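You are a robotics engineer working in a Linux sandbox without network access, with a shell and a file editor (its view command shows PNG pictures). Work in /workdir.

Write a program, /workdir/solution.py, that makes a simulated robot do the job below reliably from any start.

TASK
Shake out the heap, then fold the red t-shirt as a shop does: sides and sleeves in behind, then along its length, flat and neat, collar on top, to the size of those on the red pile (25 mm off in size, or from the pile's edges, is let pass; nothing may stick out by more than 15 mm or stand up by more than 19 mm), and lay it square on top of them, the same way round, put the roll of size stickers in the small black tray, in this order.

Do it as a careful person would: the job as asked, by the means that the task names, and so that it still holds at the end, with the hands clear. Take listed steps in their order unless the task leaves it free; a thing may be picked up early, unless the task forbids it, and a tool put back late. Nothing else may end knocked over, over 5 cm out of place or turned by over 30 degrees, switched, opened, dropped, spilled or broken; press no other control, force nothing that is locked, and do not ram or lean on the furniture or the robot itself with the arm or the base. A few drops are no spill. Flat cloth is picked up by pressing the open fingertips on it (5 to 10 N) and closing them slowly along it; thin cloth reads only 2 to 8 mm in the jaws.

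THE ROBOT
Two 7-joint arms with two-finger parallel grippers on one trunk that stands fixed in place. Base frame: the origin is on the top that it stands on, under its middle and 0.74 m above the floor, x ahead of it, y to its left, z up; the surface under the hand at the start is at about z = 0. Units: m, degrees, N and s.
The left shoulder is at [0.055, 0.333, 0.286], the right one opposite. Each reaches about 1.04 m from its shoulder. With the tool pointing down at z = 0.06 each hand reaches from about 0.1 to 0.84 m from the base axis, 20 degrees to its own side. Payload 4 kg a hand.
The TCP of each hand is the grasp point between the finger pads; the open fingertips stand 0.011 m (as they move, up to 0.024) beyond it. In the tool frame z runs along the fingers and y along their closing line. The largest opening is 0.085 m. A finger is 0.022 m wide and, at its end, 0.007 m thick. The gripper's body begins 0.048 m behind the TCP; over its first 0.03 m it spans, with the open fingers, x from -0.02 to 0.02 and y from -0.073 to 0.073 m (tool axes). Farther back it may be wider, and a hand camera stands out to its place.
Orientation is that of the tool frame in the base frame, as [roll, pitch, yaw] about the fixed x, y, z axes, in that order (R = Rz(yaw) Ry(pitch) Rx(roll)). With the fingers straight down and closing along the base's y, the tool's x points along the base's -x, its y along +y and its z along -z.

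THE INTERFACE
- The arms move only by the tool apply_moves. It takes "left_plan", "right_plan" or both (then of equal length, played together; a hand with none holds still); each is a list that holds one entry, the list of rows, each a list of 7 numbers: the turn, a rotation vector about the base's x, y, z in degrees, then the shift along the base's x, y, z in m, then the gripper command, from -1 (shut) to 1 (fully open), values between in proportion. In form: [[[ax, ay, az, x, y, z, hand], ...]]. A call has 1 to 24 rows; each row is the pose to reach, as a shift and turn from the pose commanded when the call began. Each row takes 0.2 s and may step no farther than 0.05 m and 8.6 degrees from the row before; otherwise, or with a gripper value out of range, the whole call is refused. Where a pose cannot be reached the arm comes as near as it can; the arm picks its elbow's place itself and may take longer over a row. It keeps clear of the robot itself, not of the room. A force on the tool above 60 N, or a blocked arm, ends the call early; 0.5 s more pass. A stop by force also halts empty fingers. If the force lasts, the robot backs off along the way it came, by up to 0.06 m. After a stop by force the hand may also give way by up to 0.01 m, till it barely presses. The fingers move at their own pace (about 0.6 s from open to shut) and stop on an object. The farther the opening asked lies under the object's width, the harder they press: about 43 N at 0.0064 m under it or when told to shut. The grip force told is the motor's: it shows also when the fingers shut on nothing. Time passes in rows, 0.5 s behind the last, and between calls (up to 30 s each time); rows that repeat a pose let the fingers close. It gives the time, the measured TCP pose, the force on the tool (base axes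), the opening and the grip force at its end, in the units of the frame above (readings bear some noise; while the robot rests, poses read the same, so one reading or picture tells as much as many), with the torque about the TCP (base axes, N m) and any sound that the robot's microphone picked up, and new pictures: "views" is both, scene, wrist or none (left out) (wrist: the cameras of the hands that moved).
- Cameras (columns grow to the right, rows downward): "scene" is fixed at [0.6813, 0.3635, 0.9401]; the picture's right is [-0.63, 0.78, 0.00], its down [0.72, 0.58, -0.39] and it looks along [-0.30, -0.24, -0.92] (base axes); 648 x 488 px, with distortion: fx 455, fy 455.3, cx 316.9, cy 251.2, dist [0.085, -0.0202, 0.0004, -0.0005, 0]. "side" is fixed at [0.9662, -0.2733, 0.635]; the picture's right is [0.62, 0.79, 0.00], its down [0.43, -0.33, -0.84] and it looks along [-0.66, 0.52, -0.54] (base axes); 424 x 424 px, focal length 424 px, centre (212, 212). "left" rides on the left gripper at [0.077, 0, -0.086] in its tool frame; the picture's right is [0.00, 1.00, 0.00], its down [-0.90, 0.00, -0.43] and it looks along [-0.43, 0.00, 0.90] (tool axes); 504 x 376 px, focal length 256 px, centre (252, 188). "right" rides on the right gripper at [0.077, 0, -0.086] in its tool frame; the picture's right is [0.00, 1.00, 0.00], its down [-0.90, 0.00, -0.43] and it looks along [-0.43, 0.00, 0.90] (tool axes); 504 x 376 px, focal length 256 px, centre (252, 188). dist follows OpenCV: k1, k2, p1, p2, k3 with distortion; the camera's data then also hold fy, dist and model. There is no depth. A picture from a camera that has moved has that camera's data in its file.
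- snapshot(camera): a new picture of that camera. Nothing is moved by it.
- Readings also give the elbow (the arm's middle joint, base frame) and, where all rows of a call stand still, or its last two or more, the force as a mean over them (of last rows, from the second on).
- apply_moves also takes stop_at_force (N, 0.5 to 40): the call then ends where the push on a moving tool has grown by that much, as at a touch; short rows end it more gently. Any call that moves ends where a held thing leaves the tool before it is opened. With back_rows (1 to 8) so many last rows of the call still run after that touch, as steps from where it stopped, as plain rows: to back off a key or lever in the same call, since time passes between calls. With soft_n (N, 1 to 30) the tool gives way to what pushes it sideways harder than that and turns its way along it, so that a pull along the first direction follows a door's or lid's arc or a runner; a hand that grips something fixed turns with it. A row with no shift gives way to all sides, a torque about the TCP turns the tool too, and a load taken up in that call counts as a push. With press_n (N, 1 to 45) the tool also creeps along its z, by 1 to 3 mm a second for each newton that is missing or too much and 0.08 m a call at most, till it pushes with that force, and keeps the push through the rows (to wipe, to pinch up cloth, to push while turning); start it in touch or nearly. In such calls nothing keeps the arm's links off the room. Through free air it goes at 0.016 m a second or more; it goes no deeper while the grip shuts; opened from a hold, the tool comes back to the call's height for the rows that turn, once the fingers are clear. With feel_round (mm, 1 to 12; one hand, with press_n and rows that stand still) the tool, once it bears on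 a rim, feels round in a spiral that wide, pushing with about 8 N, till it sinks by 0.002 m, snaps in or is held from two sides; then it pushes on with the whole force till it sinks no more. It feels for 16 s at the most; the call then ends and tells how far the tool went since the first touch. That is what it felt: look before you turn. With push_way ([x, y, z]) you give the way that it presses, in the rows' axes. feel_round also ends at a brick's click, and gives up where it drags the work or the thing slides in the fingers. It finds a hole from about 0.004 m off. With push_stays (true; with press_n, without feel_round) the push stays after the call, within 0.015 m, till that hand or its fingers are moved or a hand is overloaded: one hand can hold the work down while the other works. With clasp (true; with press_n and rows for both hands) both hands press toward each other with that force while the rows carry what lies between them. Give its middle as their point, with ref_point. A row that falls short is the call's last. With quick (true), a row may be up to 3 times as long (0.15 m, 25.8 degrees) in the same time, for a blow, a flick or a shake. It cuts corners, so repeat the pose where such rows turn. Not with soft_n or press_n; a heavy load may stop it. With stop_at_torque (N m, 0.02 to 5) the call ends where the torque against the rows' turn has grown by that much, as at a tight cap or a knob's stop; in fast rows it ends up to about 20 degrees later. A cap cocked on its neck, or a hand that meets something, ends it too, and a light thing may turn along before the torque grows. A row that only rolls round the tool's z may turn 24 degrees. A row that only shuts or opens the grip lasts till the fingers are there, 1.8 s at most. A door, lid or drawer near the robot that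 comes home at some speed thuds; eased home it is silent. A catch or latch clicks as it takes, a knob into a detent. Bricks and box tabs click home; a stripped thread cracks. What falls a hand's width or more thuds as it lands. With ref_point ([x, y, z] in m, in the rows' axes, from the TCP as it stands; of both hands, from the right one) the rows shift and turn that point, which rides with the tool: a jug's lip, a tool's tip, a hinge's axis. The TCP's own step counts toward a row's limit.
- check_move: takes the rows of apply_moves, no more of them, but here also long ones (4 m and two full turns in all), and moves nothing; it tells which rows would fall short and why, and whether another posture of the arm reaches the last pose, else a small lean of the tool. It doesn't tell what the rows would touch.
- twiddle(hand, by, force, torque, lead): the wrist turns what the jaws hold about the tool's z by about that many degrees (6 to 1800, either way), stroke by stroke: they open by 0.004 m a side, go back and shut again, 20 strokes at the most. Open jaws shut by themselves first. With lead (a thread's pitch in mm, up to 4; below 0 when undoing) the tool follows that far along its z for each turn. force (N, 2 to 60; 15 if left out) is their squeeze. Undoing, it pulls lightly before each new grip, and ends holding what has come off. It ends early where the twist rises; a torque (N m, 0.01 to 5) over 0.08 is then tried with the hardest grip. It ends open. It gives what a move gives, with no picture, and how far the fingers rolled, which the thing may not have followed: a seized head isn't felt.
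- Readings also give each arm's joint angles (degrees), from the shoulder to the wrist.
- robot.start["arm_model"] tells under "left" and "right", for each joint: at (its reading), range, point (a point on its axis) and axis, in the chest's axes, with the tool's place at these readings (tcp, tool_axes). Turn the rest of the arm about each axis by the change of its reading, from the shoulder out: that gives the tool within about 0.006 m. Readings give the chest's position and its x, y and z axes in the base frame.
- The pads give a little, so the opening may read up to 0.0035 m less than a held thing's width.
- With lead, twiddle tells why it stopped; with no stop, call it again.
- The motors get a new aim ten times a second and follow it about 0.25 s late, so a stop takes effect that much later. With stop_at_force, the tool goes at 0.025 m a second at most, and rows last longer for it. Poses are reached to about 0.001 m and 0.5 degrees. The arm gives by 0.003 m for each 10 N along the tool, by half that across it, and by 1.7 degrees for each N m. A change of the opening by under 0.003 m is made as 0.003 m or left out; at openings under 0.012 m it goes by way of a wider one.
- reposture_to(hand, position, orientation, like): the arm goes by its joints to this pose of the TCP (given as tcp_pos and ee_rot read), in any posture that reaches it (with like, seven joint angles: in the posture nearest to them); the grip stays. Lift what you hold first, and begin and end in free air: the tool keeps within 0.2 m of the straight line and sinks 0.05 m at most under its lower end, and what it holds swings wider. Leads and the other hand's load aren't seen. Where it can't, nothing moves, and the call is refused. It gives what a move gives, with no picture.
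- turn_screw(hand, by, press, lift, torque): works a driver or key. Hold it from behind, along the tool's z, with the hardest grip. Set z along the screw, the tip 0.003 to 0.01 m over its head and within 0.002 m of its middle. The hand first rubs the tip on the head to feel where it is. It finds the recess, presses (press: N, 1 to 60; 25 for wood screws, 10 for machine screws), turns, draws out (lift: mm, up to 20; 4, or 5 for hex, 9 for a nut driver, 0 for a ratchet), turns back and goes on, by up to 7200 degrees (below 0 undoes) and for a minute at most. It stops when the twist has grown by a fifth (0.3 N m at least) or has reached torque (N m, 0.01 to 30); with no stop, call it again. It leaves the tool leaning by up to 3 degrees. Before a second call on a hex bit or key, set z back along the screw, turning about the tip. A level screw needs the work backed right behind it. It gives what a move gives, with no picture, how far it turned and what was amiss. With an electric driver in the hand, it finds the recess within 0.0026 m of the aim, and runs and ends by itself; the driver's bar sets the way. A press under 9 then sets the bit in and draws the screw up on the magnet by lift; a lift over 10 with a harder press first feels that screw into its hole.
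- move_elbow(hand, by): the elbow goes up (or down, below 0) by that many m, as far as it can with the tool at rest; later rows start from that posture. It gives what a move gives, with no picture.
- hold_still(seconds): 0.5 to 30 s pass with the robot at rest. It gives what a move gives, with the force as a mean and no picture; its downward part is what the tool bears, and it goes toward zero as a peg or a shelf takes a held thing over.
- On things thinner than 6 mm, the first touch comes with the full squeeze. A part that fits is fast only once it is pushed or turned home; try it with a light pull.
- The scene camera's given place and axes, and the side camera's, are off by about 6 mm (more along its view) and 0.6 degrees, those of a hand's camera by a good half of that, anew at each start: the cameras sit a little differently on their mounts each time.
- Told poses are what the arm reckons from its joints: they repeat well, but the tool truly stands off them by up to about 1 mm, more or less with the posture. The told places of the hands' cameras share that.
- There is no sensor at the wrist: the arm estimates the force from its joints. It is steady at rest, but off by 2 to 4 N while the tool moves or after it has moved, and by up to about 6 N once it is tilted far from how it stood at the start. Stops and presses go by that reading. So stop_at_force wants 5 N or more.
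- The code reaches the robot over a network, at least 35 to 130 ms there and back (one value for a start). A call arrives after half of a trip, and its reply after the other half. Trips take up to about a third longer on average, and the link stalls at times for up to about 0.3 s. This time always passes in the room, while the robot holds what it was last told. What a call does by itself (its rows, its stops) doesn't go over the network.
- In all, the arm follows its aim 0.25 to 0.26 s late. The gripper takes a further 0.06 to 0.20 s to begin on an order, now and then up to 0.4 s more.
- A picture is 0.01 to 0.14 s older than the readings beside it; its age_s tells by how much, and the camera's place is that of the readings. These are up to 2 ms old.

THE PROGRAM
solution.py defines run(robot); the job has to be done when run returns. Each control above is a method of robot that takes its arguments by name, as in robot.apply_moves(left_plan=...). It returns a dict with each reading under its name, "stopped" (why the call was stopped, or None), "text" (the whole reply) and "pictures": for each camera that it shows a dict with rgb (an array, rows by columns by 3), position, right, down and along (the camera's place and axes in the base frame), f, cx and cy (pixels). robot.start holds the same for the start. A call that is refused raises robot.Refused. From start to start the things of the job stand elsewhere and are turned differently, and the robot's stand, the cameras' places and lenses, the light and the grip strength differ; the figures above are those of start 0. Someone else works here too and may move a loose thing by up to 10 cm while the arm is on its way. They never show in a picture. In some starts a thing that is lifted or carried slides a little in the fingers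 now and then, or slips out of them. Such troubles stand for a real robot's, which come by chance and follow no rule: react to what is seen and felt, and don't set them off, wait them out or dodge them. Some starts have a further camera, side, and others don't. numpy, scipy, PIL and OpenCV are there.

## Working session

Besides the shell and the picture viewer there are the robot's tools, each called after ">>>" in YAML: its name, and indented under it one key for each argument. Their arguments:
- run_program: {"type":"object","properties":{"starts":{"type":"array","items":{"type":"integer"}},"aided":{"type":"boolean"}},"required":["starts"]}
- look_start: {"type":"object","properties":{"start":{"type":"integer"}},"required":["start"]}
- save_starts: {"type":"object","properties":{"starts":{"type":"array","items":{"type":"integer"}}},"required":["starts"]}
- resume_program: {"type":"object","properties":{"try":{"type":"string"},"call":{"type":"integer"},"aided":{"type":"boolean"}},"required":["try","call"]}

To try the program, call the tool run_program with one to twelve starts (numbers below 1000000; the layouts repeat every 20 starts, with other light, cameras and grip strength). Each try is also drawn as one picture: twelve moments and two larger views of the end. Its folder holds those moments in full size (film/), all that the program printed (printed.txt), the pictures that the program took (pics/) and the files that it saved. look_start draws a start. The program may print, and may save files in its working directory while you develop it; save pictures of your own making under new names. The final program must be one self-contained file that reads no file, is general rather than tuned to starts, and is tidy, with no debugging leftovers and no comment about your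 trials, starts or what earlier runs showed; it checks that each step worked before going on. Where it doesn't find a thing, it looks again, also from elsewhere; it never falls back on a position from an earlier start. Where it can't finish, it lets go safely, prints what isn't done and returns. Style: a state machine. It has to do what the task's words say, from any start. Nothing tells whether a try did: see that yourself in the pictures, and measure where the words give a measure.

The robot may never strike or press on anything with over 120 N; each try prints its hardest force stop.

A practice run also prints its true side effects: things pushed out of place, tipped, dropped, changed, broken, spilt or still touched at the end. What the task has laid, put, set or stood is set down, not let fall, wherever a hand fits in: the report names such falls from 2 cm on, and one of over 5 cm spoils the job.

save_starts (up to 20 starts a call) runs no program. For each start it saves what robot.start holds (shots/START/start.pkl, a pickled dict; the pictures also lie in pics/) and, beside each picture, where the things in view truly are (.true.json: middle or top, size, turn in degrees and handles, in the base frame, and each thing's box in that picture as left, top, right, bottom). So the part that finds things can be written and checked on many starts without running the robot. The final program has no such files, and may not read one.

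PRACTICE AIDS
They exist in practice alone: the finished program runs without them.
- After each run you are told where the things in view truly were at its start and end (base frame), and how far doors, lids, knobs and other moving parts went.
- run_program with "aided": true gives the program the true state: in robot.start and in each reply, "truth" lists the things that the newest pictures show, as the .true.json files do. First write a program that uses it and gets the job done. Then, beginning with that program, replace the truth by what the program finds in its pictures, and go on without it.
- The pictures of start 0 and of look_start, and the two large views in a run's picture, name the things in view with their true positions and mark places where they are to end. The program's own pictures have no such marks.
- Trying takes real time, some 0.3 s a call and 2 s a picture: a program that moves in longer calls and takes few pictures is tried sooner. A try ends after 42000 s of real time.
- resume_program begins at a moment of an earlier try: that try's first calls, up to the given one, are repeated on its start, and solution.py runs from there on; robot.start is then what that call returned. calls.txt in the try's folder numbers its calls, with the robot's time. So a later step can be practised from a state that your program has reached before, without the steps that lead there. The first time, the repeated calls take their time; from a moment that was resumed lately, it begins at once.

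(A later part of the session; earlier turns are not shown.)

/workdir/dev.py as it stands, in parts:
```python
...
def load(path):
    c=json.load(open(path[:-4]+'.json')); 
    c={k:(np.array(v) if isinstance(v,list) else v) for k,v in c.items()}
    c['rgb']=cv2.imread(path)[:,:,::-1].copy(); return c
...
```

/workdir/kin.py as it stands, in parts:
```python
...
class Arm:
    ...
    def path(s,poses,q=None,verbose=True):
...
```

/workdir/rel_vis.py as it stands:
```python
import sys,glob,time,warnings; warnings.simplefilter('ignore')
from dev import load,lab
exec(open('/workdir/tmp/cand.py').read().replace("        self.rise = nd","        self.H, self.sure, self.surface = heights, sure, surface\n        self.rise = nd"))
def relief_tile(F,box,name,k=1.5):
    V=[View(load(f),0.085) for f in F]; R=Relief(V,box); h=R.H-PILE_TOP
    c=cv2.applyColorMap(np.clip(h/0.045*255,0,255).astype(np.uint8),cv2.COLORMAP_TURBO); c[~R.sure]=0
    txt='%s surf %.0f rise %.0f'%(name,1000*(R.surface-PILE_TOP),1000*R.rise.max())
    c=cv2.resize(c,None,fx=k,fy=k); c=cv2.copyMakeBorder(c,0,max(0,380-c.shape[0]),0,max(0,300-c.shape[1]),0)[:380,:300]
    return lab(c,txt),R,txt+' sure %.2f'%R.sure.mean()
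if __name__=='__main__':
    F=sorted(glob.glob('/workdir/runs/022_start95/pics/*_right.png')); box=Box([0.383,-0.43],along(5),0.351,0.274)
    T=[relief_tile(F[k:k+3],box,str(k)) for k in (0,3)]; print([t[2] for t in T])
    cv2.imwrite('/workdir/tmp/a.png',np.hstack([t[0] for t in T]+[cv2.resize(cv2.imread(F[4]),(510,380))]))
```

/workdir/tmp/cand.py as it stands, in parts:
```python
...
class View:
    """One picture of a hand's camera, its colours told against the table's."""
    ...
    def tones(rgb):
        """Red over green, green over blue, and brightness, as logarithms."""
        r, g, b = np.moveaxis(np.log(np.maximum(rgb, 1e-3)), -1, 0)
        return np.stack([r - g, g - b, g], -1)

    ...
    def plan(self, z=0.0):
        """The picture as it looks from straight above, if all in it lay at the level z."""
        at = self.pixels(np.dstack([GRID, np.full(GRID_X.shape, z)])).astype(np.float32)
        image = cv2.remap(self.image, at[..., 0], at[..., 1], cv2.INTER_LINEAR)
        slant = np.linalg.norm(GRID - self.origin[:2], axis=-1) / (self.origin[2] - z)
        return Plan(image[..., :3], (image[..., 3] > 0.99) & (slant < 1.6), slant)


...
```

```bash
cd /workdir; sed -n 1340,1600p solution.py; cat vis7.py; cat rel_run.py
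```

```text
        corner = cloth.tip(slant)
        half = (near[1:5, 1].mean() + far[1:5, 1].mean()) / 2
        bites = {}
        for hand, least in (('left', 0.0032), ('right', 0.0026)):
            side = strip.local(neck)[1] - SIDE[hand] * (half - 0.024)
            shoulder = strip.at(-np.interp(side, top[:, 0], top[:, 1]), side)
            room = self.pile.distance([shoulder]) - KNUCKLE
            if room < -0.012:
                raise Trouble('the collar lies too near the pile', 'start_over')
            # A tilt takes room, and far to the right the wrists would meet.
            tilt = np.clip(min(100 * (neck[1] + 0.26), 1000 * (room - 0.014)), 0, 5)
            bites[hand] = Bite(shoulder, frame.way, 0.038, tilt, (least, 0.002), None, APART[hand], np.clip(room, 0.0, 0.016))
        self.take_edges(**bites)
        slack = {'left': [0.0, -0.001], 'right': [0.004, -0.007]}
        held_at = {h: frame.local(self.arms.tip(h)[:2]) - slack[h] for h in HANDS}
        fold = self.pile.length + 0.028
        drag = min(frame.at(2 * fold, 0)[1] - 0.26, frame.at(fold, 0)[1] - self.pile_side() - 0.03)

        def station(crease, share, z):
            """The hands at a share of the collar end's length from the crease: -1 as it lay, 1 turned over."""
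            apart = np.clip(0.33 - share / 1.5, 0, 1)
            return {h: to(above(crease.at(share * (fold - held_at[h][0]), held_at[h][1]), z), lean=apart * APART[h]) for h in HANDS}

        def carry(stations, back=None, **options):
            if not self.carry(stations, 0.2, **options):
                if back and self.holder():
                    self.move(back, 0.2)
                self.let_go(HANDS)
                raise Trouble('the collar end has slipped from the fingers', 'draw_back')

        crease = Box(frame.at(fold - drag, 0), frame.way, 0, 0)
        begin, end = (station(Box(frame.at(fold - moved, 0), frame.way, 0, 0), -1, PILE_TOP + 0.07) for moved in (0, drag + 0.015))
        carry([begin, end])
        over = [station(crease, share, z) for share, z in ((-0.75, 0.13), (0.0, 0.17), (0.4, 0.14))]
        carry(over + [{h: to() for h in HANDS}], end, views='wrist')
        moved = Cloth(self.views(['left']), self.bench(), 0.008).tip(slant, corner - drag * frame.way, 0.07)
        self.hem_corner = moved
        if moved is not None:
            hem = hem + moved - corner
            way = unit(hem - frame.at(-drag, 0))
            crease = Box(hem - (HEM[0] - fold) * way, way, 0, 0)
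        carry([station(crease, 0.7, 0.09), station(crease, 1.0, 0.018)], end)
        self.let_go({h: crease.way for h in HANDS}, 0.03)
        self.packet = Box(crease.at(fold / 2 - 0.008, 0), -crease.way, fold - 0.025, strip.width)
        return 'stack'

    def draw_back(self):
        """Tow the shirt by its hem back to where it lay with its sides folded in, unless it still lies there."""
        way = self.frame.way
        view, _ = self.look(left=[self.lifted('left'), peer('left', self.hem - 0.25 * way, 0.55, 180)],
                            right=[self.lifted('right'), self.aside('right')])
        cloth = Cloth([view], self.bench())
        if len(cloth.rim) == 0:
            raise Trouble('the hem is not seen')
        end = cloth.rim[(cloth.rim - cloth.tip(way)) @ way > -0.07]
        across = end @ normal(way)
        middle = end[np.argmin(np.abs(across - (across.min() + across.max()) / 2))]
        if (self.hem - middle) @ way < 0.025:
            return 'fold_length'
        self.take_edges(left=Bite(middle, -way, 0.036, 4, (0.002, 0.002)))
        held = self.arms.tip('left')[:2]
        home = np.minimum(held + self.hem - middle, [np.inf, self.basket[1] - 0.06])
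        self.move({'left': [to(above(p, z), lean=28 * way)   # the lean keeps the gripper's body off the basket
                            for p, z in ((held, 0.02), (home, 0.02), (home, 0.014))]}, 0.15)
        self.let_go({'left': way}, 0.02)
        return 'fold_length'

    # ---- onto the pile

    def see_packet(self):
        """Measure the folded shirt on the table with the left camera, and the pile anew with the right one."""
        self.move({'right': to([0.33, self.pile_side(), 0.22])}, FAST)   # out from under the left arm
        shift = np.array([0.0, -0.05]) * (self.setbacks['stack'] % 3)
        left, right = self.look(left=[self.lifted('left'), peer('left', self.packet.middle + shift, 0.55, 180)], hide_pile=False,
                                right=[to([0.35, self.pile.middle[1], 0.35]), peer('right', self.pile.middle + shift, 0.585, -270)])
        right.hide([above(c, z) for c in self.packet.corners() for z in (0, PILE_TOP)])
        pile = find_pile(right)
        if pile is None or np.linalg.norm(pile.middle - self.pile.middle) > 0.18:
            raise Trouble('the pile is not seen')
        if np.linalg.norm(pile.corners() - self.pile.corners(), axis=1).max() > 0.012:
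            self.pile = pile
            self.overhang = Cloth([right], GRID_Y < self.pile_side() + 0.15, PILE_TOP).strays(pile)
        cloth = Cloth([self.without_pile(left)], self.bench(), 0.01)
        rough = find_print(cloth.plan)
        if rough is None or cloth.ink() < 0.8 * PRINT_AREA:
            raise Trouble('the front of the folded shirt does not lie flat on top', 'start_over')
        packet = self.packet.fitted(cloth.mask, cloth.seen) or rough.fitted(cloth.mask, cloth.seen)
        if packet is None:
            raise Trouble('the outline of the folded shirt is not seen')
        if max(abs(packet.length - self.pile.length), abs(packet.width - self.pile.width), cloth.strays(packet)) > 0.033:
            raise Trouble('the folded shirt is not neat or not of the right size', 'start_over')
        self.packet = packet
        return cloth

    def take_packet(self, cloth):
        """Pinch both halves at either side, a little behind the hem. The more they are offset, the deeper the fingers reach."""
        packet = self.packet
        down = max(2 * packet.length - HEM[0] + 0.05, 0.062) - packet.length / 2
        edges = {h: packet.edge(cloth.mask, cloth.seen, 1, SIDE[h]) for h in HANDS}
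        halves = {h: np.interp(down + np.linspace(0, 0.03, 4), *edge.T).max() for h, edge in edges.items()}
        wider = sum(halves.values()) - self.strip_width - 0.014
        hidden = 0.0 if self.hem_corner is None else halves['left'] - packet.local(self.hem_corner)[1] - 0.008
        tilt = np.interp(packet.at(down, -halves['right'])[1], [0.24, 0.32], [13, 6])   # far to the left, the wrists would meet
        bites = {}
        for hand, deeper, usual, lean in (('left', max(wider, hidden), 90, (0.0, 0.0)), ('right', wider, -270, (0.0, 8.0))):
            depth = 0.039 + np.clip(deeper, 0.0, 0.024)
            bites[hand] = Bite(packet.at(down, SIDE[hand] * halves[hand]), -SIDE[hand] * normal(packet.way), depth,
                               tilt * 0.055 / (depth + 0.016), (0.0058, 0.0054), usual, lean)
        self.take_edges(**bites)

    def stack(self):
        """Lift the folded shirt by its sides near the collar, all layers together, and draw it onto the pile from the far side."""
        cloth = self.see_packet()
        self.take_packet(cloth)
        packet, pile, half = self.packet, self.pile, self.packet.length / 2
        held = {h: packet.local(self.arms.tip(h)[:2]) + [0, SIDE[h] * 0.013] for h in HANDS}
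        states = {h: self.arms.state(h) for h in HANDS}
        down = np.mean([held[h][0] for h in HANDS])
        hang, turn = half - down, wrap(heading(pile.way) - heading(packet.way), 90)

        def station(middle, z, share):
            """The hands with the line between them at middle, turned by a share of the whole turn."""
            frame, ways = Box(middle, along(heading(packet.way) + share * turn), 0, 0), {}
            for hand in HANDS:
                p, lean = frame.at(held[hand][0] - down, held[hand][1]), states[hand][4:6]
                lean = np.linalg.norm(lean) * along(heading(lean) + share * turn)
                lean[0] = min(lean[0], np.degrees((p[0] - 0.235) / WRIST_TO_TIP) + 30 * (1 - share))
                ways[hand] = to(above(p, z), min(states[hand][3] + share * turn, 280), lean=lean)
            return ways

        begin, end = packet.at(down, 0), pile.at(down - 0.003, 0.003)
        start, top = begin + hang * packet.way, PILE_TOP + hang + 0.035
        first = pile.at(half + 0.035, 0.008)
        self.lift([station(begin + 0.04 * packet.way, 0.06, 0), station(start, hang + 0.02, 0)], 0.24)
        self.carry_on([station(start, top, 0)] + [station(start + u * (first - start), top, u) for u in np.linspace(0.2, 1, 5)], 0.2)
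        self.carry([station(first, top - 0.045, 1), station(end + 0.085 * pile.way, PILE_TOP + 0.075, 1),
                    station(end + 0.025 * pile.way, PILE_TOP + 0.028, 1), station(end, PILE_TOP + 0.016, 1)], 0.2)
        if self.arms.tip('right')[2] > PILE_TOP + 0.06:
            raise Trouble('the cloth has slipped from the fingers', 'start_over')
        self.let_go({h: SIDE[h] * normal(pile.way) for h in HANDS}, 0.04)
        self.stacked = True
        return 'flatten'

    def pat(self, places):
        """Press the right fingertips straight down on these places of the pile, one after the other."""
        pile = self.pile
        inner = np.array([pile.length / 2 - 0.02, pile.width / 2 - 0.028])
        for place in places:
            p = above(pile.at(*np.clip(pile.local(place), -inner, inner)), PILE_TOP + 0.006)
            with suppress(Trouble):   # a place out of reach is left out
                yaw, lean = stance('right', p, heading(pile.way) + 90)
                if np.linalg.norm(self.arms.tip('right') - p) > 0.15:
                    self.move({'right': to(p + [0, 0, 0.09], yaw, PAT_GAP, lean)}, FAST)
                over = to(p + [0, 0, 0.047], yaw, PAT_GAP, lean)
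                if not self.move({'right': [over, to(p, lean=lean, rows=2), to(rows=2), over]}):
                    self.move({'right': self.lifted('right', 0.12)})
        self.move({'right': self.lifted('right')}, FAST)

    def flatten(self):
        """Pat the shirt down all over, from its foot to its collar, and again wherever it is seen to stand up."""
        self.move({h: self.lifted(h, 0.25) for h in HANDS}, FAST)
        self.stand_aside('left')
        self.move({'right': to(above(self.pile.at(0.1, 0), 0.32), gap=WIDE)}, FAST)
        self.arms.keep_elbow_up('right')
        places = [self.pile.at(down, across * (-1) ** row) for row, down in enumerate(np.linspace(0.15, -0.135, 6))
                  for across in (-0.105, -0.035, 0.035, 0.105)]
        for _ in range(3):
            self.pat(places)
            views = [self.look(right=peer('right', self.pile.at(down, 0), 0.41, heading(self.pile.way) - 270), hide_pile=False)[0]
                     for down in (-0.1, 0.0, 0.1)]
            relief = Relief(views, self.pile)
            places = relief.bumps(0.011)[:6]
            if not places:
                break
        if relief.bumps(0.019):
            raise Trouble('the shirt does not lie flat on the pile', 'take_off')
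        return 'inspect'

    def inspect(self):
        """See that the shirt lies square on the pile, with its print showing."""
        view, = self.look(right=peer('right', self.pile.middle, 0.585, -270), hide_pile=False)
        cloth = Cloth([view], GRID_X > 0.125, PILE_TOP + 0.02)
        shirt = find_print(cloth.plan)
        square = shirt and shirt.way @ self.pile.way > 0.97 and np.abs(self.pile.local(shirt.middle)).max() < 0.045
        flat = square and cloth.ink() > 0.8 * PRINT_AREA and cloth.spill(shirt) < 0.011
        if not flat or cloth.strays(self.pile) > max(0.031, self.overhang + 0.01):
            raise Trouble('the shirt does not lie square on the pile', 'take_off')
        del self.undone['shirt']
        self.stand_aside('right')
        return 'return_tray'

    def take_off(self):
        """Take the shirt from the pile again."""
        place = self.pile.at(*((-0.04, 0.0), (-0.11, 0.0), (0.04, 0.05), (-0.08, -0.05))[self.setbacks['take_off'] % 4])
        yaw, lean = stance('right', above(place, PILE_TOP), heading(self.pile.way) + 90)
        self.move({'right': to(above(place, 0.2), yaw, 0.05, lean)}, FAST)
        self.pinch({'right': (above(place, PILE_TOP + 0.025), yaw, lean, 0.05)}, force=6)
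        if not self.holds('right'):
            self.let_go(['right'])
            raise Trouble('the shirt cannot be pinched')
        self.stacked = False
        self.move({'right': [self.lifted('right'), self.raised('right', 0.55)]})
        return 'start_over'

    # ---- ending

    def give_up(self):
        """Lay down what is held, and put the tray back if its place is free."""
        if self.pile is None or self.basket is None or self.table_edge is None:
            return 'done'
        if self.keep_one_hold():
            self.lay_down(self.holder())
        if self.tray_home is None:
            return 'leave'
        view, = self.look(left=peer('left', self.tray_home.middle, 0.5, 180))
        covered = Cloth([view], self.bench()).mask & polygon(self.tray_home.corners(0.03))
        return 'leave' if covered.any() else 'return_tray'

    def leave(self):
        self.move({h: self.lifted(h, 0.25) for h in HANDS}, FAST)
        return 'done'

    def after(self, state, trouble):
        """The state to go on with when this one has not worked."""
        print(f'Setback in {state}: {trouble}.')
        self.setbacks[state] += 1
        following = getattr(trouble, 'state', None) or state
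        if state in WAY_OUT:
            return following if self.setbacks[state] < 4 else WAY_OUT[state]
        if self.setbacks[state] % 3 == 0 and following not in AFRESH:
            following = 'start_over'
        late = self.arms.reply['clock'] > LAST_START and following in AFRESH
        return 'give_up' if late or sum(self.setbacks.values()) > 20 else following


def run(robot):
    job, state = Job(robot), 'survey'
    while state != 'done':
        try:
            state = getattr(job, state)()
        except (Trouble, robot.Refused) as trouble:
            state = job.after(state, trouble)
    print('Not done: ' + '; '.join(job.undone.values()) + '.' if job.undone else 'Done.')
"""measure the final stacks of a run made with the tidy build"""
import sys,glob,warnings,importlib.util; warnings.simplefilter('ignore')
import numpy as np, cv2
from dev import load, lab
spec=importlib.util.spec_from_file_location('P','/workdir/solution.py'); P=importlib.util.module_from_spec(spec); spec.loader.exec_module(P)
run=int(sys.argv[1])
S=sorted(int(d.split('start')[1]) for d in glob.glob(f'/workdir/runs/{run:03d}_start*'))
def ortho(pic,box,z,px=0.001,m=0.05):
    v=P.View(pic,0.085)
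    d,a=np.meshgrid(np.arange(-box.length/2-m,box.length/2+m,px)[:460],np.arange(-box.width/2-m,box.width/2+m,px)[:385],indexing='ij')
    pts=box.middle+d[...,None]*box.way+a[...,None]*P.normal(box.way)
    at=v.pixels(np.dstack([pts,np.full(d.shape,z)])).astype(np.float32)
    im=cv2.remap(np.ascontiguousarray(np.asarray(pic['rgb'])[...,::-1]),at[...,0],at[...,1],cv2.INTER_CUBIC)
    im=np.clip(im.astype(np.float32)*150/np.percentile(im[...,2],70),0,255).astype(np.uint8)
    for g,c in ((0,(0,255,0)),(0.025,(255,128,0))):
        cv2.rectangle(im,(int((m-g)/px),int((m-g)/px)),(int((m+box.width+g)/px),int((m+box.length+g)/px)),c,1)
    return cv2.copyMakeBorder(im,0,460-im.shape[0],0,385-im.shape[1],cv2.BORDER_CONSTANT)
T=[]
for s in S:
    R=sorted(glob.glob(f'/workdir/runs/{run:03d}_start{s}/pics/*_right.png'))
    box=P.find_pile(P.View(load(R[2]),0.085)); pic=load(R[-1])
    c=P.Cloth([P.View(pic,0.085)],P.GRID_X>0.125,0.059); sh=P.find_print(c.plan); f=box.fitted(c.mask,c.seen)
    loc=box.local(c.rim)
    print(s,'pile %.3fx%.3f'%(box.length,box.width),'stack','%.3fx%.3f'%(f.length,f.width) if f else None,
      'beyond collar/foot/sides mm',np.round(1000*np.array([-loc[:,0].min()-box.length/2,loc[:,0].max()-box.length/2,-loc[:,1].min()-box.width/2,loc[:,1].max()-box.width/2])),
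      'print off mm',np.round(1000*box.local(sh.middle)),'turn %.1f'%P.wrap(P.heading(sh.way)-P.heading(box.way)),'ink %.4f spill %.4f'%(c.ink(),c.spill(sh)))
    T.append(lab(ortho(pic,box,0.059),str(s)))
T+=[T[0]*0]*(-len(T)%4)
cv2.imwrite('/workdir/tmp/a.png',np.vstack([np.hstack(T[i:i+4]) for i in range(0,len(T),4)]))
import os
"""relief maps of every scan in a run"""
from rel_vis import *
def scans(run,s):
    R=sorted(glob.glob(f'/workdir/runs/{run:03d}_start{s}/pics/*_right.png')); box=find_pile(View(load(R[2]),0.085))
    import json
    pos=[np.array(json.load(open(f[:-4]+'.json'))['position']) for f in R]
    hit=lambda p,d: abs(p[2]-0.41)<0.01 and np.linalg.norm(p[:2]-box.at(d,0))<0.03
    return box,[R[i:i+3] for i in range(len(R)-2) if all(hit(pos[i+j],d) for j,d in enumerate((-0.1,0,0.1)))]
if __name__=='__main__':
    run=int(sys.argv[1]); T=[]
    for s in map(int,sys.argv[2:]):
        box,S=scans(run,s)
        for k,F in enumerate(S):
            im,R,txt=relief_tile(F,box,f'{s}.{k}'); print(txt,[os.path.basename(f)[:3] for f in F],[np.round(box.local(p),3).tolist() for p in R.bumps(0.011)]); T.append(im)
    T+=[T[0]*0]*(-len(T)%6); cv2.imwrite('/workdir/tmp/a.png',np.vstack([np.hstack(T[i:i+6]) for i in range(0,len(T),6)]))
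```

```bash
cd /workdir; ls runs/026_start146/pics; cat runs/026_start146/calls.txt | cut -c1-220; cat runs/026_start146/printed.txt; cat dev.py | head -40; cat tmp/probe_tail.py; cat final.py
```

```text
000_left.json
000_left.png
000_right.json
000_right.png
000_scene.json
000_scene.png
000_side.json
000_side.png
005_left.json
005_left.png
005_right.json
005_right.png
006_left.json
006_left.png
006_right.json
006_right.png
010_left.json
010_left.png
012_left.json
012_left.png
018_left.json
018_left.png
020_left.json
020_left.png
021_left.json
021_left.png
022_left.json
022_left.png
024_left.json
024_left.png
025_left.json
025_left.png
026_left.json
026_left.png
028_left.json
028_left.png
029_left.json
029_left.png
030_left.json
030_left.png
033_left.json
033_left.png
035_left.json
035_left.png
1 7.9 s reposture_to
2 15.8 s reposture_to
3 16.9 s apply_moves
4 19.9 s apply_moves
5 21.2 s reposture_to
6 24.2 s reposture_to
7 26.9 s apply_moves
8 28.4 s apply_moves
9 29.6 s apply_moves
10 32.2 s apply_moves
11 33.5 s apply_moves
12 36.0 s apply_moves
13 38.1 s apply_moves
14 40.2 s apply_moves
15 42.4 s apply_moves
16 45.1 s apply_moves
17 46.9 s apply_moves
18 48.3 s apply_moves
19 50.5 s apply_moves
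20 53.2 s apply_moves
21 55.0 s apply_moves
22 56.4 s apply_moves
23 59.3 s reposture_to
24 61.5 s apply_moves
25 64.2 s apply_moves
26 65.2 s apply_moves
Setback in clear_roll: the roll was not carried.
Setback in clear_roll: the roll or the tray is not found.
Setback in clear_roll: the roll or the tray is not found.
Setback in clear_roll: the roll or the tray is not found.
Not done: the shirt does not lie folded on the pile; the roll of stickers is not in the tray.
import numpy as np, cv2, json, glob, pickle, os
def load(path):
    c=json.load(open(path[:-4]+'.json')); 
    c={k:(np.array(v) if isinstance(v,list) else v) for k,v in c.items()}
    c['rgb']=cv2.imread(path)[:,:,::-1].copy(); return c
def project(c,P):
    d=P-c['position']; z=d@c['along']; zz=np.maximum(z,1e-3); x=d@c['right']/zz; y=d@c['down']/zz
    if 'dist' in c:
        k1,k2,p1,p2,k3=c['dist']; r2=np.minimum(x*x+y*y,1.5); g=1+k1*r2+k2*r2**2+k3*r2**3
        x,y=x*g+2*p1*x*y+p2*(r2+2*x*x),y*g+p1*(r2+2*y*y)+2*p2*x*y
    return np.stack([c['cx']+c['f']*x,c['cy']+c.get('fy',c['f'])*y],-1)
def top(c,z=0,x=(-0.1,0.9),y=(-0.7,0.7),res=0.0015,grid=True):
    X,Y=np.meshgrid(np.arange(x[1],x[0],-res),np.arange(y[1],y[0],-res),indexing='ij')
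    uv=project(c,np.stack([X,Y,X*0+z],-1)).astype(np.float32)
    im=cv2.remap(c['rgb'][:,:,::-1],uv[...,0],uv[...,1],cv2.INTER_CUBIC).copy()
    if grid:
        for v in np.arange(-1,1.01,0.1):
            r=int((x[1]-v)/res); q=int((y[1]-v)/res)
            if 0<=r<im.shape[0]: im[r,::4]=(255,255,0); cv2.putText(im,'%.1f'%v,(0,r),0,0.4,(0,255,255))
            if 0<=q<im.shape[1]: im[::4,q]=(255,255,0); cv2.putText(im,'%.1f'%v,(q,10),0,0.4,(0,255,255))
    return im
def sheet(ims,cols,out,w=None):
    if w: ims=[cv2.resize(i,(w,int(i.shape[0]*w/i.shape[1])),interpolation=cv2.INTER_AREA) for i in ims]
    H=max(i.shape[0] for i in ims); W=max(i.shape[1] for i in ims)
    rows=-(-len(ims)//cols); S=np.zeros((H*rows,W*cols,3),np.uint8)
    for k,i in enumerate(ims): S[k//cols*H:k//cols*H+i.shape[0],k%cols*W:k%cols*W+i.shape[1]]=i
    cv2.imwrite(out,S)
def lab(im,t):
    im=np.ascontiguousarray(im); cv2.putText(im,t,(4,18),0,0.6,(0,0,0),4); cv2.putText(im,t,(4,18),0,0.6,(0,255,0),1); return im
def mosaic(f,x=(0.0,0.85),y=(-0.5,0.5),res=0.002,z=0.0,grid=True):
    l=top(load(f.replace('scene','left')),z,x,y,res,grid); r=top(load(f.replace('scene','right')),z,x,y,res,grid)
    k=int(y[1]/res); l[:,k:]=r[:,k:]; return l


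def run(robot):
    """Probe: readings while the roll is in the jaws."""
    job = Job(robot)
    tell = lambda tag: print(tag, job.arms.reply['left_grip_width'], job.arms.reply['left_gripper_force'], job.arms.reply['left_force'], np.round(job.arms.tip('left'), 4))
    print(robot.start['text'][:1500])
    tell('start')
    for gap in (0.048, 0.045, 0.042, 0.03):
        job.move({'left': to(gap=gap, rows=4)})
        tell(gap)
"""Builds the tidy solution.py from src/."""
import glob, re, ast, sys
text = open('/workdir/src/head.txt').read() + ''.join(open(f).read() for f in sorted(glob.glob('/workdir/src/[1-9]*.py')))
text = text.replace(" or VARIANT.pop('other', 0)", '')
text = re.sub(r"VARIANT\.get\('(?!late|stop)\w+', ([-0-9.]+)\)", r'\1', text)
keep = [l for l in text.split('\n') if not re.match(r"\s*(log|show|remember)\(|\s*state = restore", l) and 'VARIANT' not in l and not l.startswith('DEFAULT')]
text = '\n'.join(keep).rstrip('\n') + '\n'
ast.parse(text)
open(sys.argv[1] if len(sys.argv) > 1 else '/workdir/solution.py', 'w').write(text)
print(len(keep), 'lines')
```

```bash
cd /workdir; python - <<'E'
import cv2,numpy as np,glob
F=sorted(glob.glob('runs/026_start146/pics/*_left.png'))
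ims=[]
for f in F:
    im=cv2.imread(f); cv2.putText(im,f.split('/')[-1],(5,15),0,0.5,(0,255,0),1); ims.append(im)
ims=ims[3:15]
ims+=[ims[0]*0]*(-len(ims)%4)
cv2.imwrite('tmp/a.png',np.vstack([np.hstack(ims[i:i+4]) for i in range(0,len(ims),4)]))
E
```

```text
(no output)
```

View /workdir/tmp/a.png

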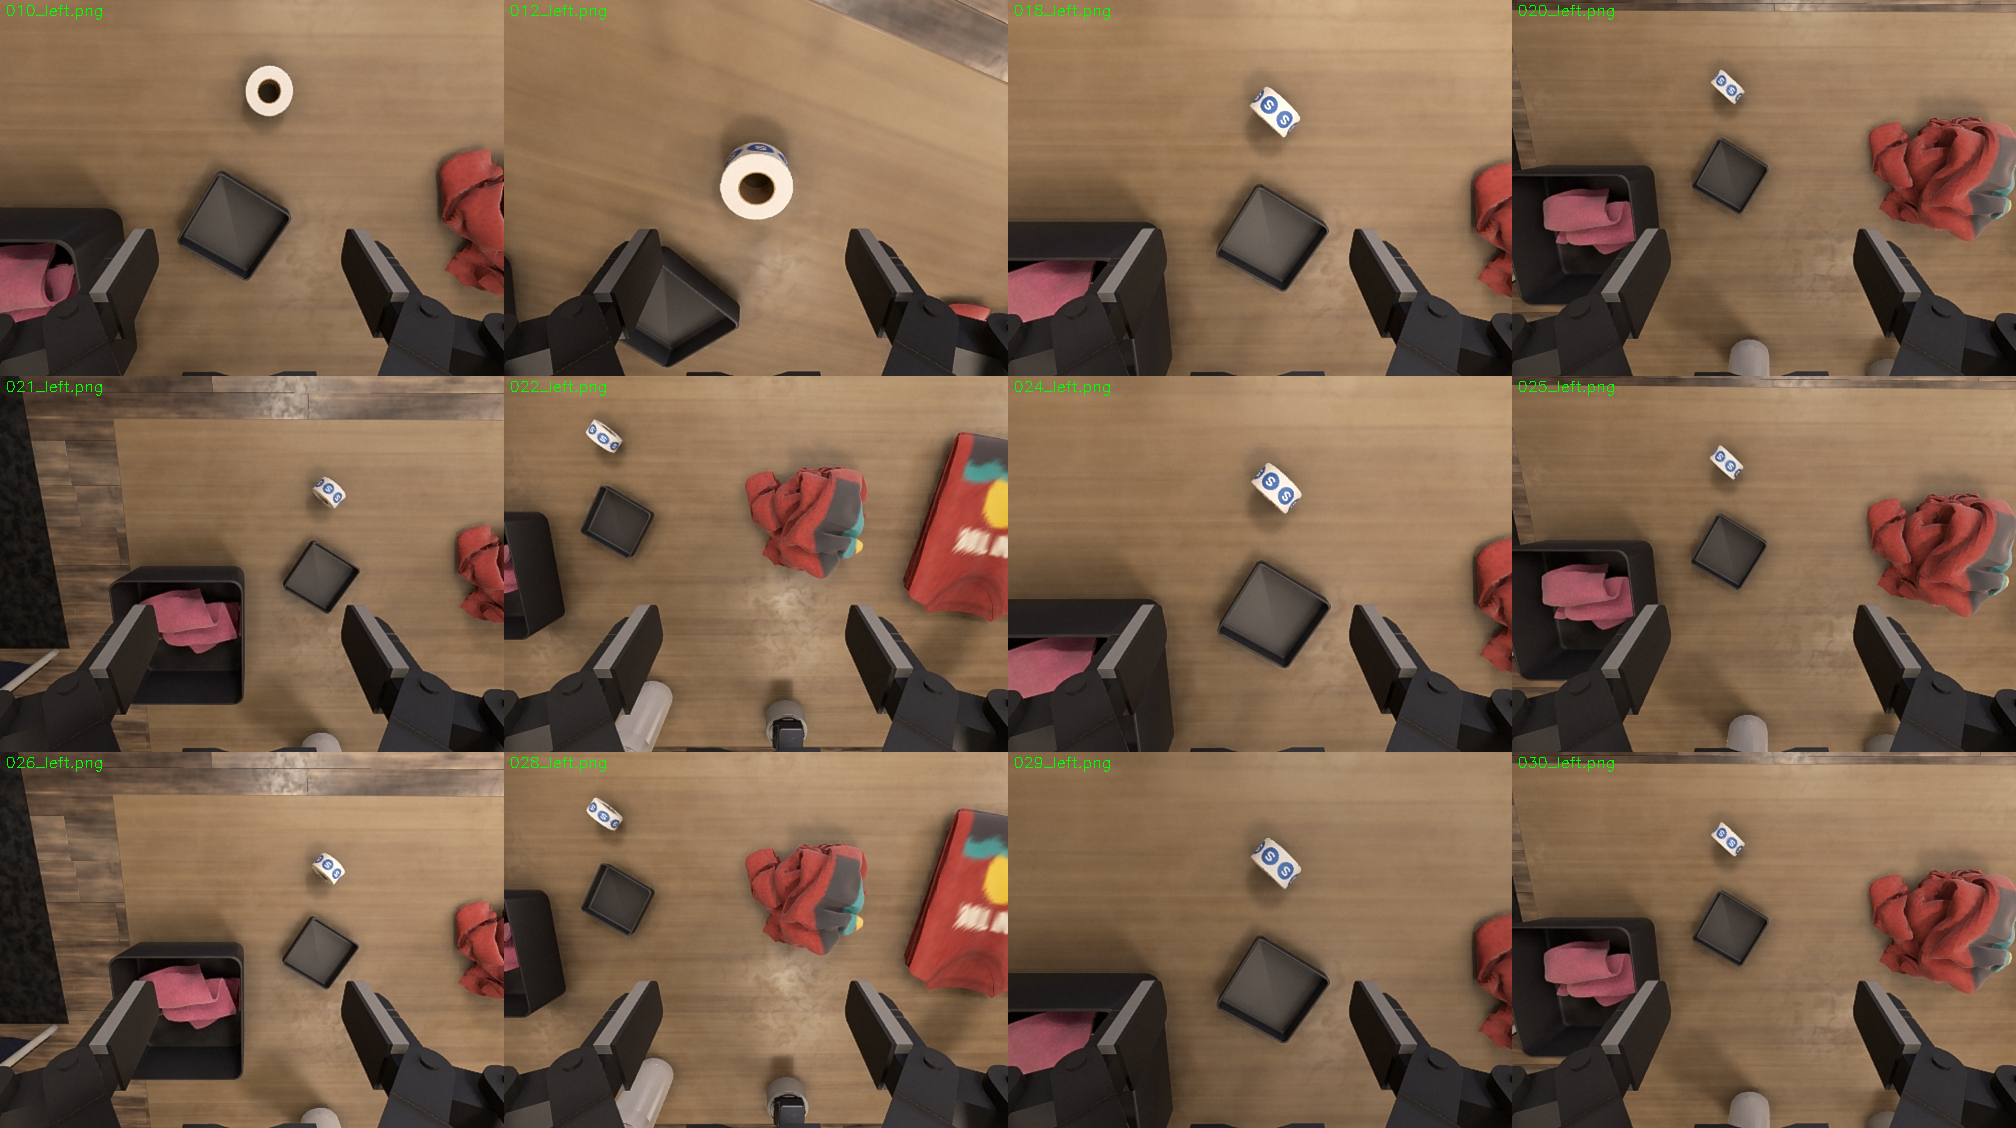

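```bash
cd /workdir; cat src/55_small.py | sed -n 1,70p; sed -n 1,25p src/30_things.py; python - <<'E'
import sys; sys.path.insert(0,'.')
import numpy as np, cv2, solution as P
from dev import load
for n in ('018','020','021','022','029'):
    v=P.View(load(f'runs/026_start146/pics/{n}_left.png'),0.085); pl=v.plan(0.04)
    t=P.View.tones(pl.colour)
    near=np.linalg.norm(P.GRID-[0.653,0.359],axis=-1)<0.035
    w,y,l=np.moveaxis(t,-1,0)
    b=np.log(np.maximum(pl.colour[...,2],1e-3))
    print(n,'warm',np.percentile(w[near],[1,5,15,50]).round(2),'yellow',np.percentile(y[near],[1,5,15,50]).round(2),'blue',np.percentile(b[near],[50,70,80,95]).round(2))
    if n=='022':
        m=pl.teal&~near; print('teal',np.percentile(w[m],[5,50,95]).round(2),np.percentile(y[m],[1,5,50,95]).round(2))
E
```

```text
    def approach(self, finder, near):
        """Find a small thing and look at it from close by until two looks agree."""
        for _ in range(4):
            found = self.seek(finder, near)
            if found is None:
                break
            last, near = near, getattr(found, 'middle', found)
            if np.linalg.norm(near - last) < 0.04:
                return found
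        raise Trouble('the roll or the tray is not found')

    def clasp_roll(self):
        """Close the left fingers on the roll, no harder than it takes to hold it. False if they meet nothing."""
        for squeeze in (0.004, 0.008):
            self.move({'left': [to(gap=ROLL_SIZE - squeeze, rows=4), to(rows=2)]})
            log('roll grip', self.arms.reply['left_gripper_force'])
            if self.arms.reply['left_gripper_force'] > 8:
                return True
        return False

    def carry_roll(self, goal, floor=0.0, rim=0.0):
        """Take the roll by its sides and set it down at goal, on a floor behind a rim of these heights."""
        self.roll = self.approach(find_roll, self.roll)
        far = max((self.roll, goal), key=lambda p: np.linalg.norm(p - SHOULDER['left'][:2]))
        yaw, lean = stance('left', above(far, ROLL_GRIP), heading(far - SHOULDER['left'][:2]) + 90, 180)
        slant = 0.009 * np.radians(lean)

        def at(p, z, **more):
            return to(above(p + slant, ROLL_GRIP + z), lean=lean, **more)

        view, = self.look(left=at(self.roll, 0.075, yaw=yaw, gap=WIDE))
        roll = find_roll(view)
        if roll is None or np.linalg.norm(roll - self.roll) > 0.015:
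            raise Trouble('the roll has moved')
        self.move({'left': at(roll, 0.0)}, 0.15)
        held = self.clasp_roll()
        show(self.arms, 'roll')
        if held:
            distance = np.linalg.norm(roll - goal)
            way = [at(roll, 0.009), at(goal + 0.13 * unit(roll - goal), 0.009)] if distance > 0.15 else []
            way += [at(goal + min(distance, 0.125) * unit(roll - goal), rim + 0.01), at(goal, rim + 0.01), at(goal, floor + 0.009)]
            held = self.move({'left': way}, 0.2)
            self.roll = self.arms.tip('left')[:2] - slant
        if held:
            self.move({'left': at(goal, floor - 0.0005, rows=2)}, 0.1)
        self.let_go(['left'], gap=ROLL_SIZE + 0.014, rise=0.08)
        if not held:
            raise Trouble('the roll was not carried')

    def carry_tray(self, goal, way=None):
        """Take the tray by its right wall and set it down at goal, passing in front of the basket."""
        tray = self.approach(find_tray, self.tray)
        self.tray, wall = tray.middle, along(wrap(heading(tray.way), -75, 90))
        turn = 0.0 if way is None else wrap(heading(way) - heading(tray.way), 0, 90)
        reach = TRAY_SIZE / 2 - 0.002
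        begin, end = tray.middle + reach * wall, goal + reach * along(heading(wall) + turn)
        yaw = heading(wall) + 270
        leans = [least_lean('left', above(p, 0.01), way=normal(wall)) for p in (begin, end)]
        lean = max([np.zeros(2)] + [v for v in leans if v is not None], key=np.linalg.norm)
        self.move({'left': to(above(begin, 0.11), yaw, 0.034, lean)}, FAST)
        self.move({'left': [to(above(begin, 0.011), lean=lean), to(gap=0.0, rows=3), to(rows=2)]}, 0.15)
        show(self.arms, 'tray')
        held = self.holds('left')
        if held:
            self.tray_home = self.tray_home or tray
            self.undone['tray'] = 'the tray is not back in its place'
            corner = np.array([max(begin[0], end[0]), min(begin[1], end[1])])
            held = self.move({'left': [to(above(begin, 0.018), lean=lean), to(above(corner, 0.018), lean=lean),
                                       to(above(end, 0.018), yaw + turn, lean=lean), to(above(end, 0.011), lean=lean, rows=2)]}, 0.2)


def find_roll(view):
    """The middle of the white ring with its dark core."""
    plan = view.plan(ROLL_TOP)
    blue = np.where(plan.seen, np.log(np.maximum(plan.colour[..., 2], 1e-3)), 0).astype(np.float32)
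    radius = np.hypot(*(np.indices((37, 37)) - 18)) * CELL

    def mean(layer, inner, outer):
        ring = ((radius >= inner) & (radius <= outer)).astype(np.float32)
        return cv2.filter2D(layer, -1, ring / ring.sum())

    ring = mean(blue, 0.015, 0.024)
    spread = np.sqrt(np.maximum(mean(blue ** 2, 0.015, 0.024) - ring ** 2, 0))
    score = np.minimum(ring - mean(blue, 0, 0.009), ring - mean(blue, 0.034, 0.043)) - spread
    score[(mean(plan.seen.astype(np.float32), 0, 0.03) < 0.98) | (ring < 0.15)] = 0
    best = np.unravel_index(score.argmax(), score.shape)
    if score[best] < 0.2:
        return None
    near = (np.linalg.norm(GRID - GRID[best], axis=-1) < 0.012) & (score > 0.7 * score[best])
    return GRID[near].mean(0)


def find_tray(view):
    """The dark square that stands free on the table."""
018 warm [-0.5  -0.42 -0.24 -0.02] yellow [-0.67 -0.58 -0.34 -0.04] blue [0.06 0.63 0.74 0.89]
020 warm [-0.38 -0.33 -0.23 -0.02] yellow [-0.53 -0.47 -0.36 -0.03] blue [-0.02  0.64  0.77  0.9 ]
021 warm [-0.37 -0.32 -0.23 -0.03] yellow [-0.53 -0.46 -0.35 -0.04] blue [0.14 0.65 0.76 0.92]
022 warm [-0.39 -0.32 -0.25 -0.1 ] yellow [-0.55 -0.48 -0.38 -0.15] blue [0.26 0.65 0.77 0.88]
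teal [-0.84 -0.68 -0.52] [-0.26 -0.24 -0.23 -0.2 ]
029 warm [-0.52 -0.42 -0.23 -0.02] yellow [-0.68 -0.59 -0.36 -0.04] blue [0.05 0.64 0.76 0.91]
```

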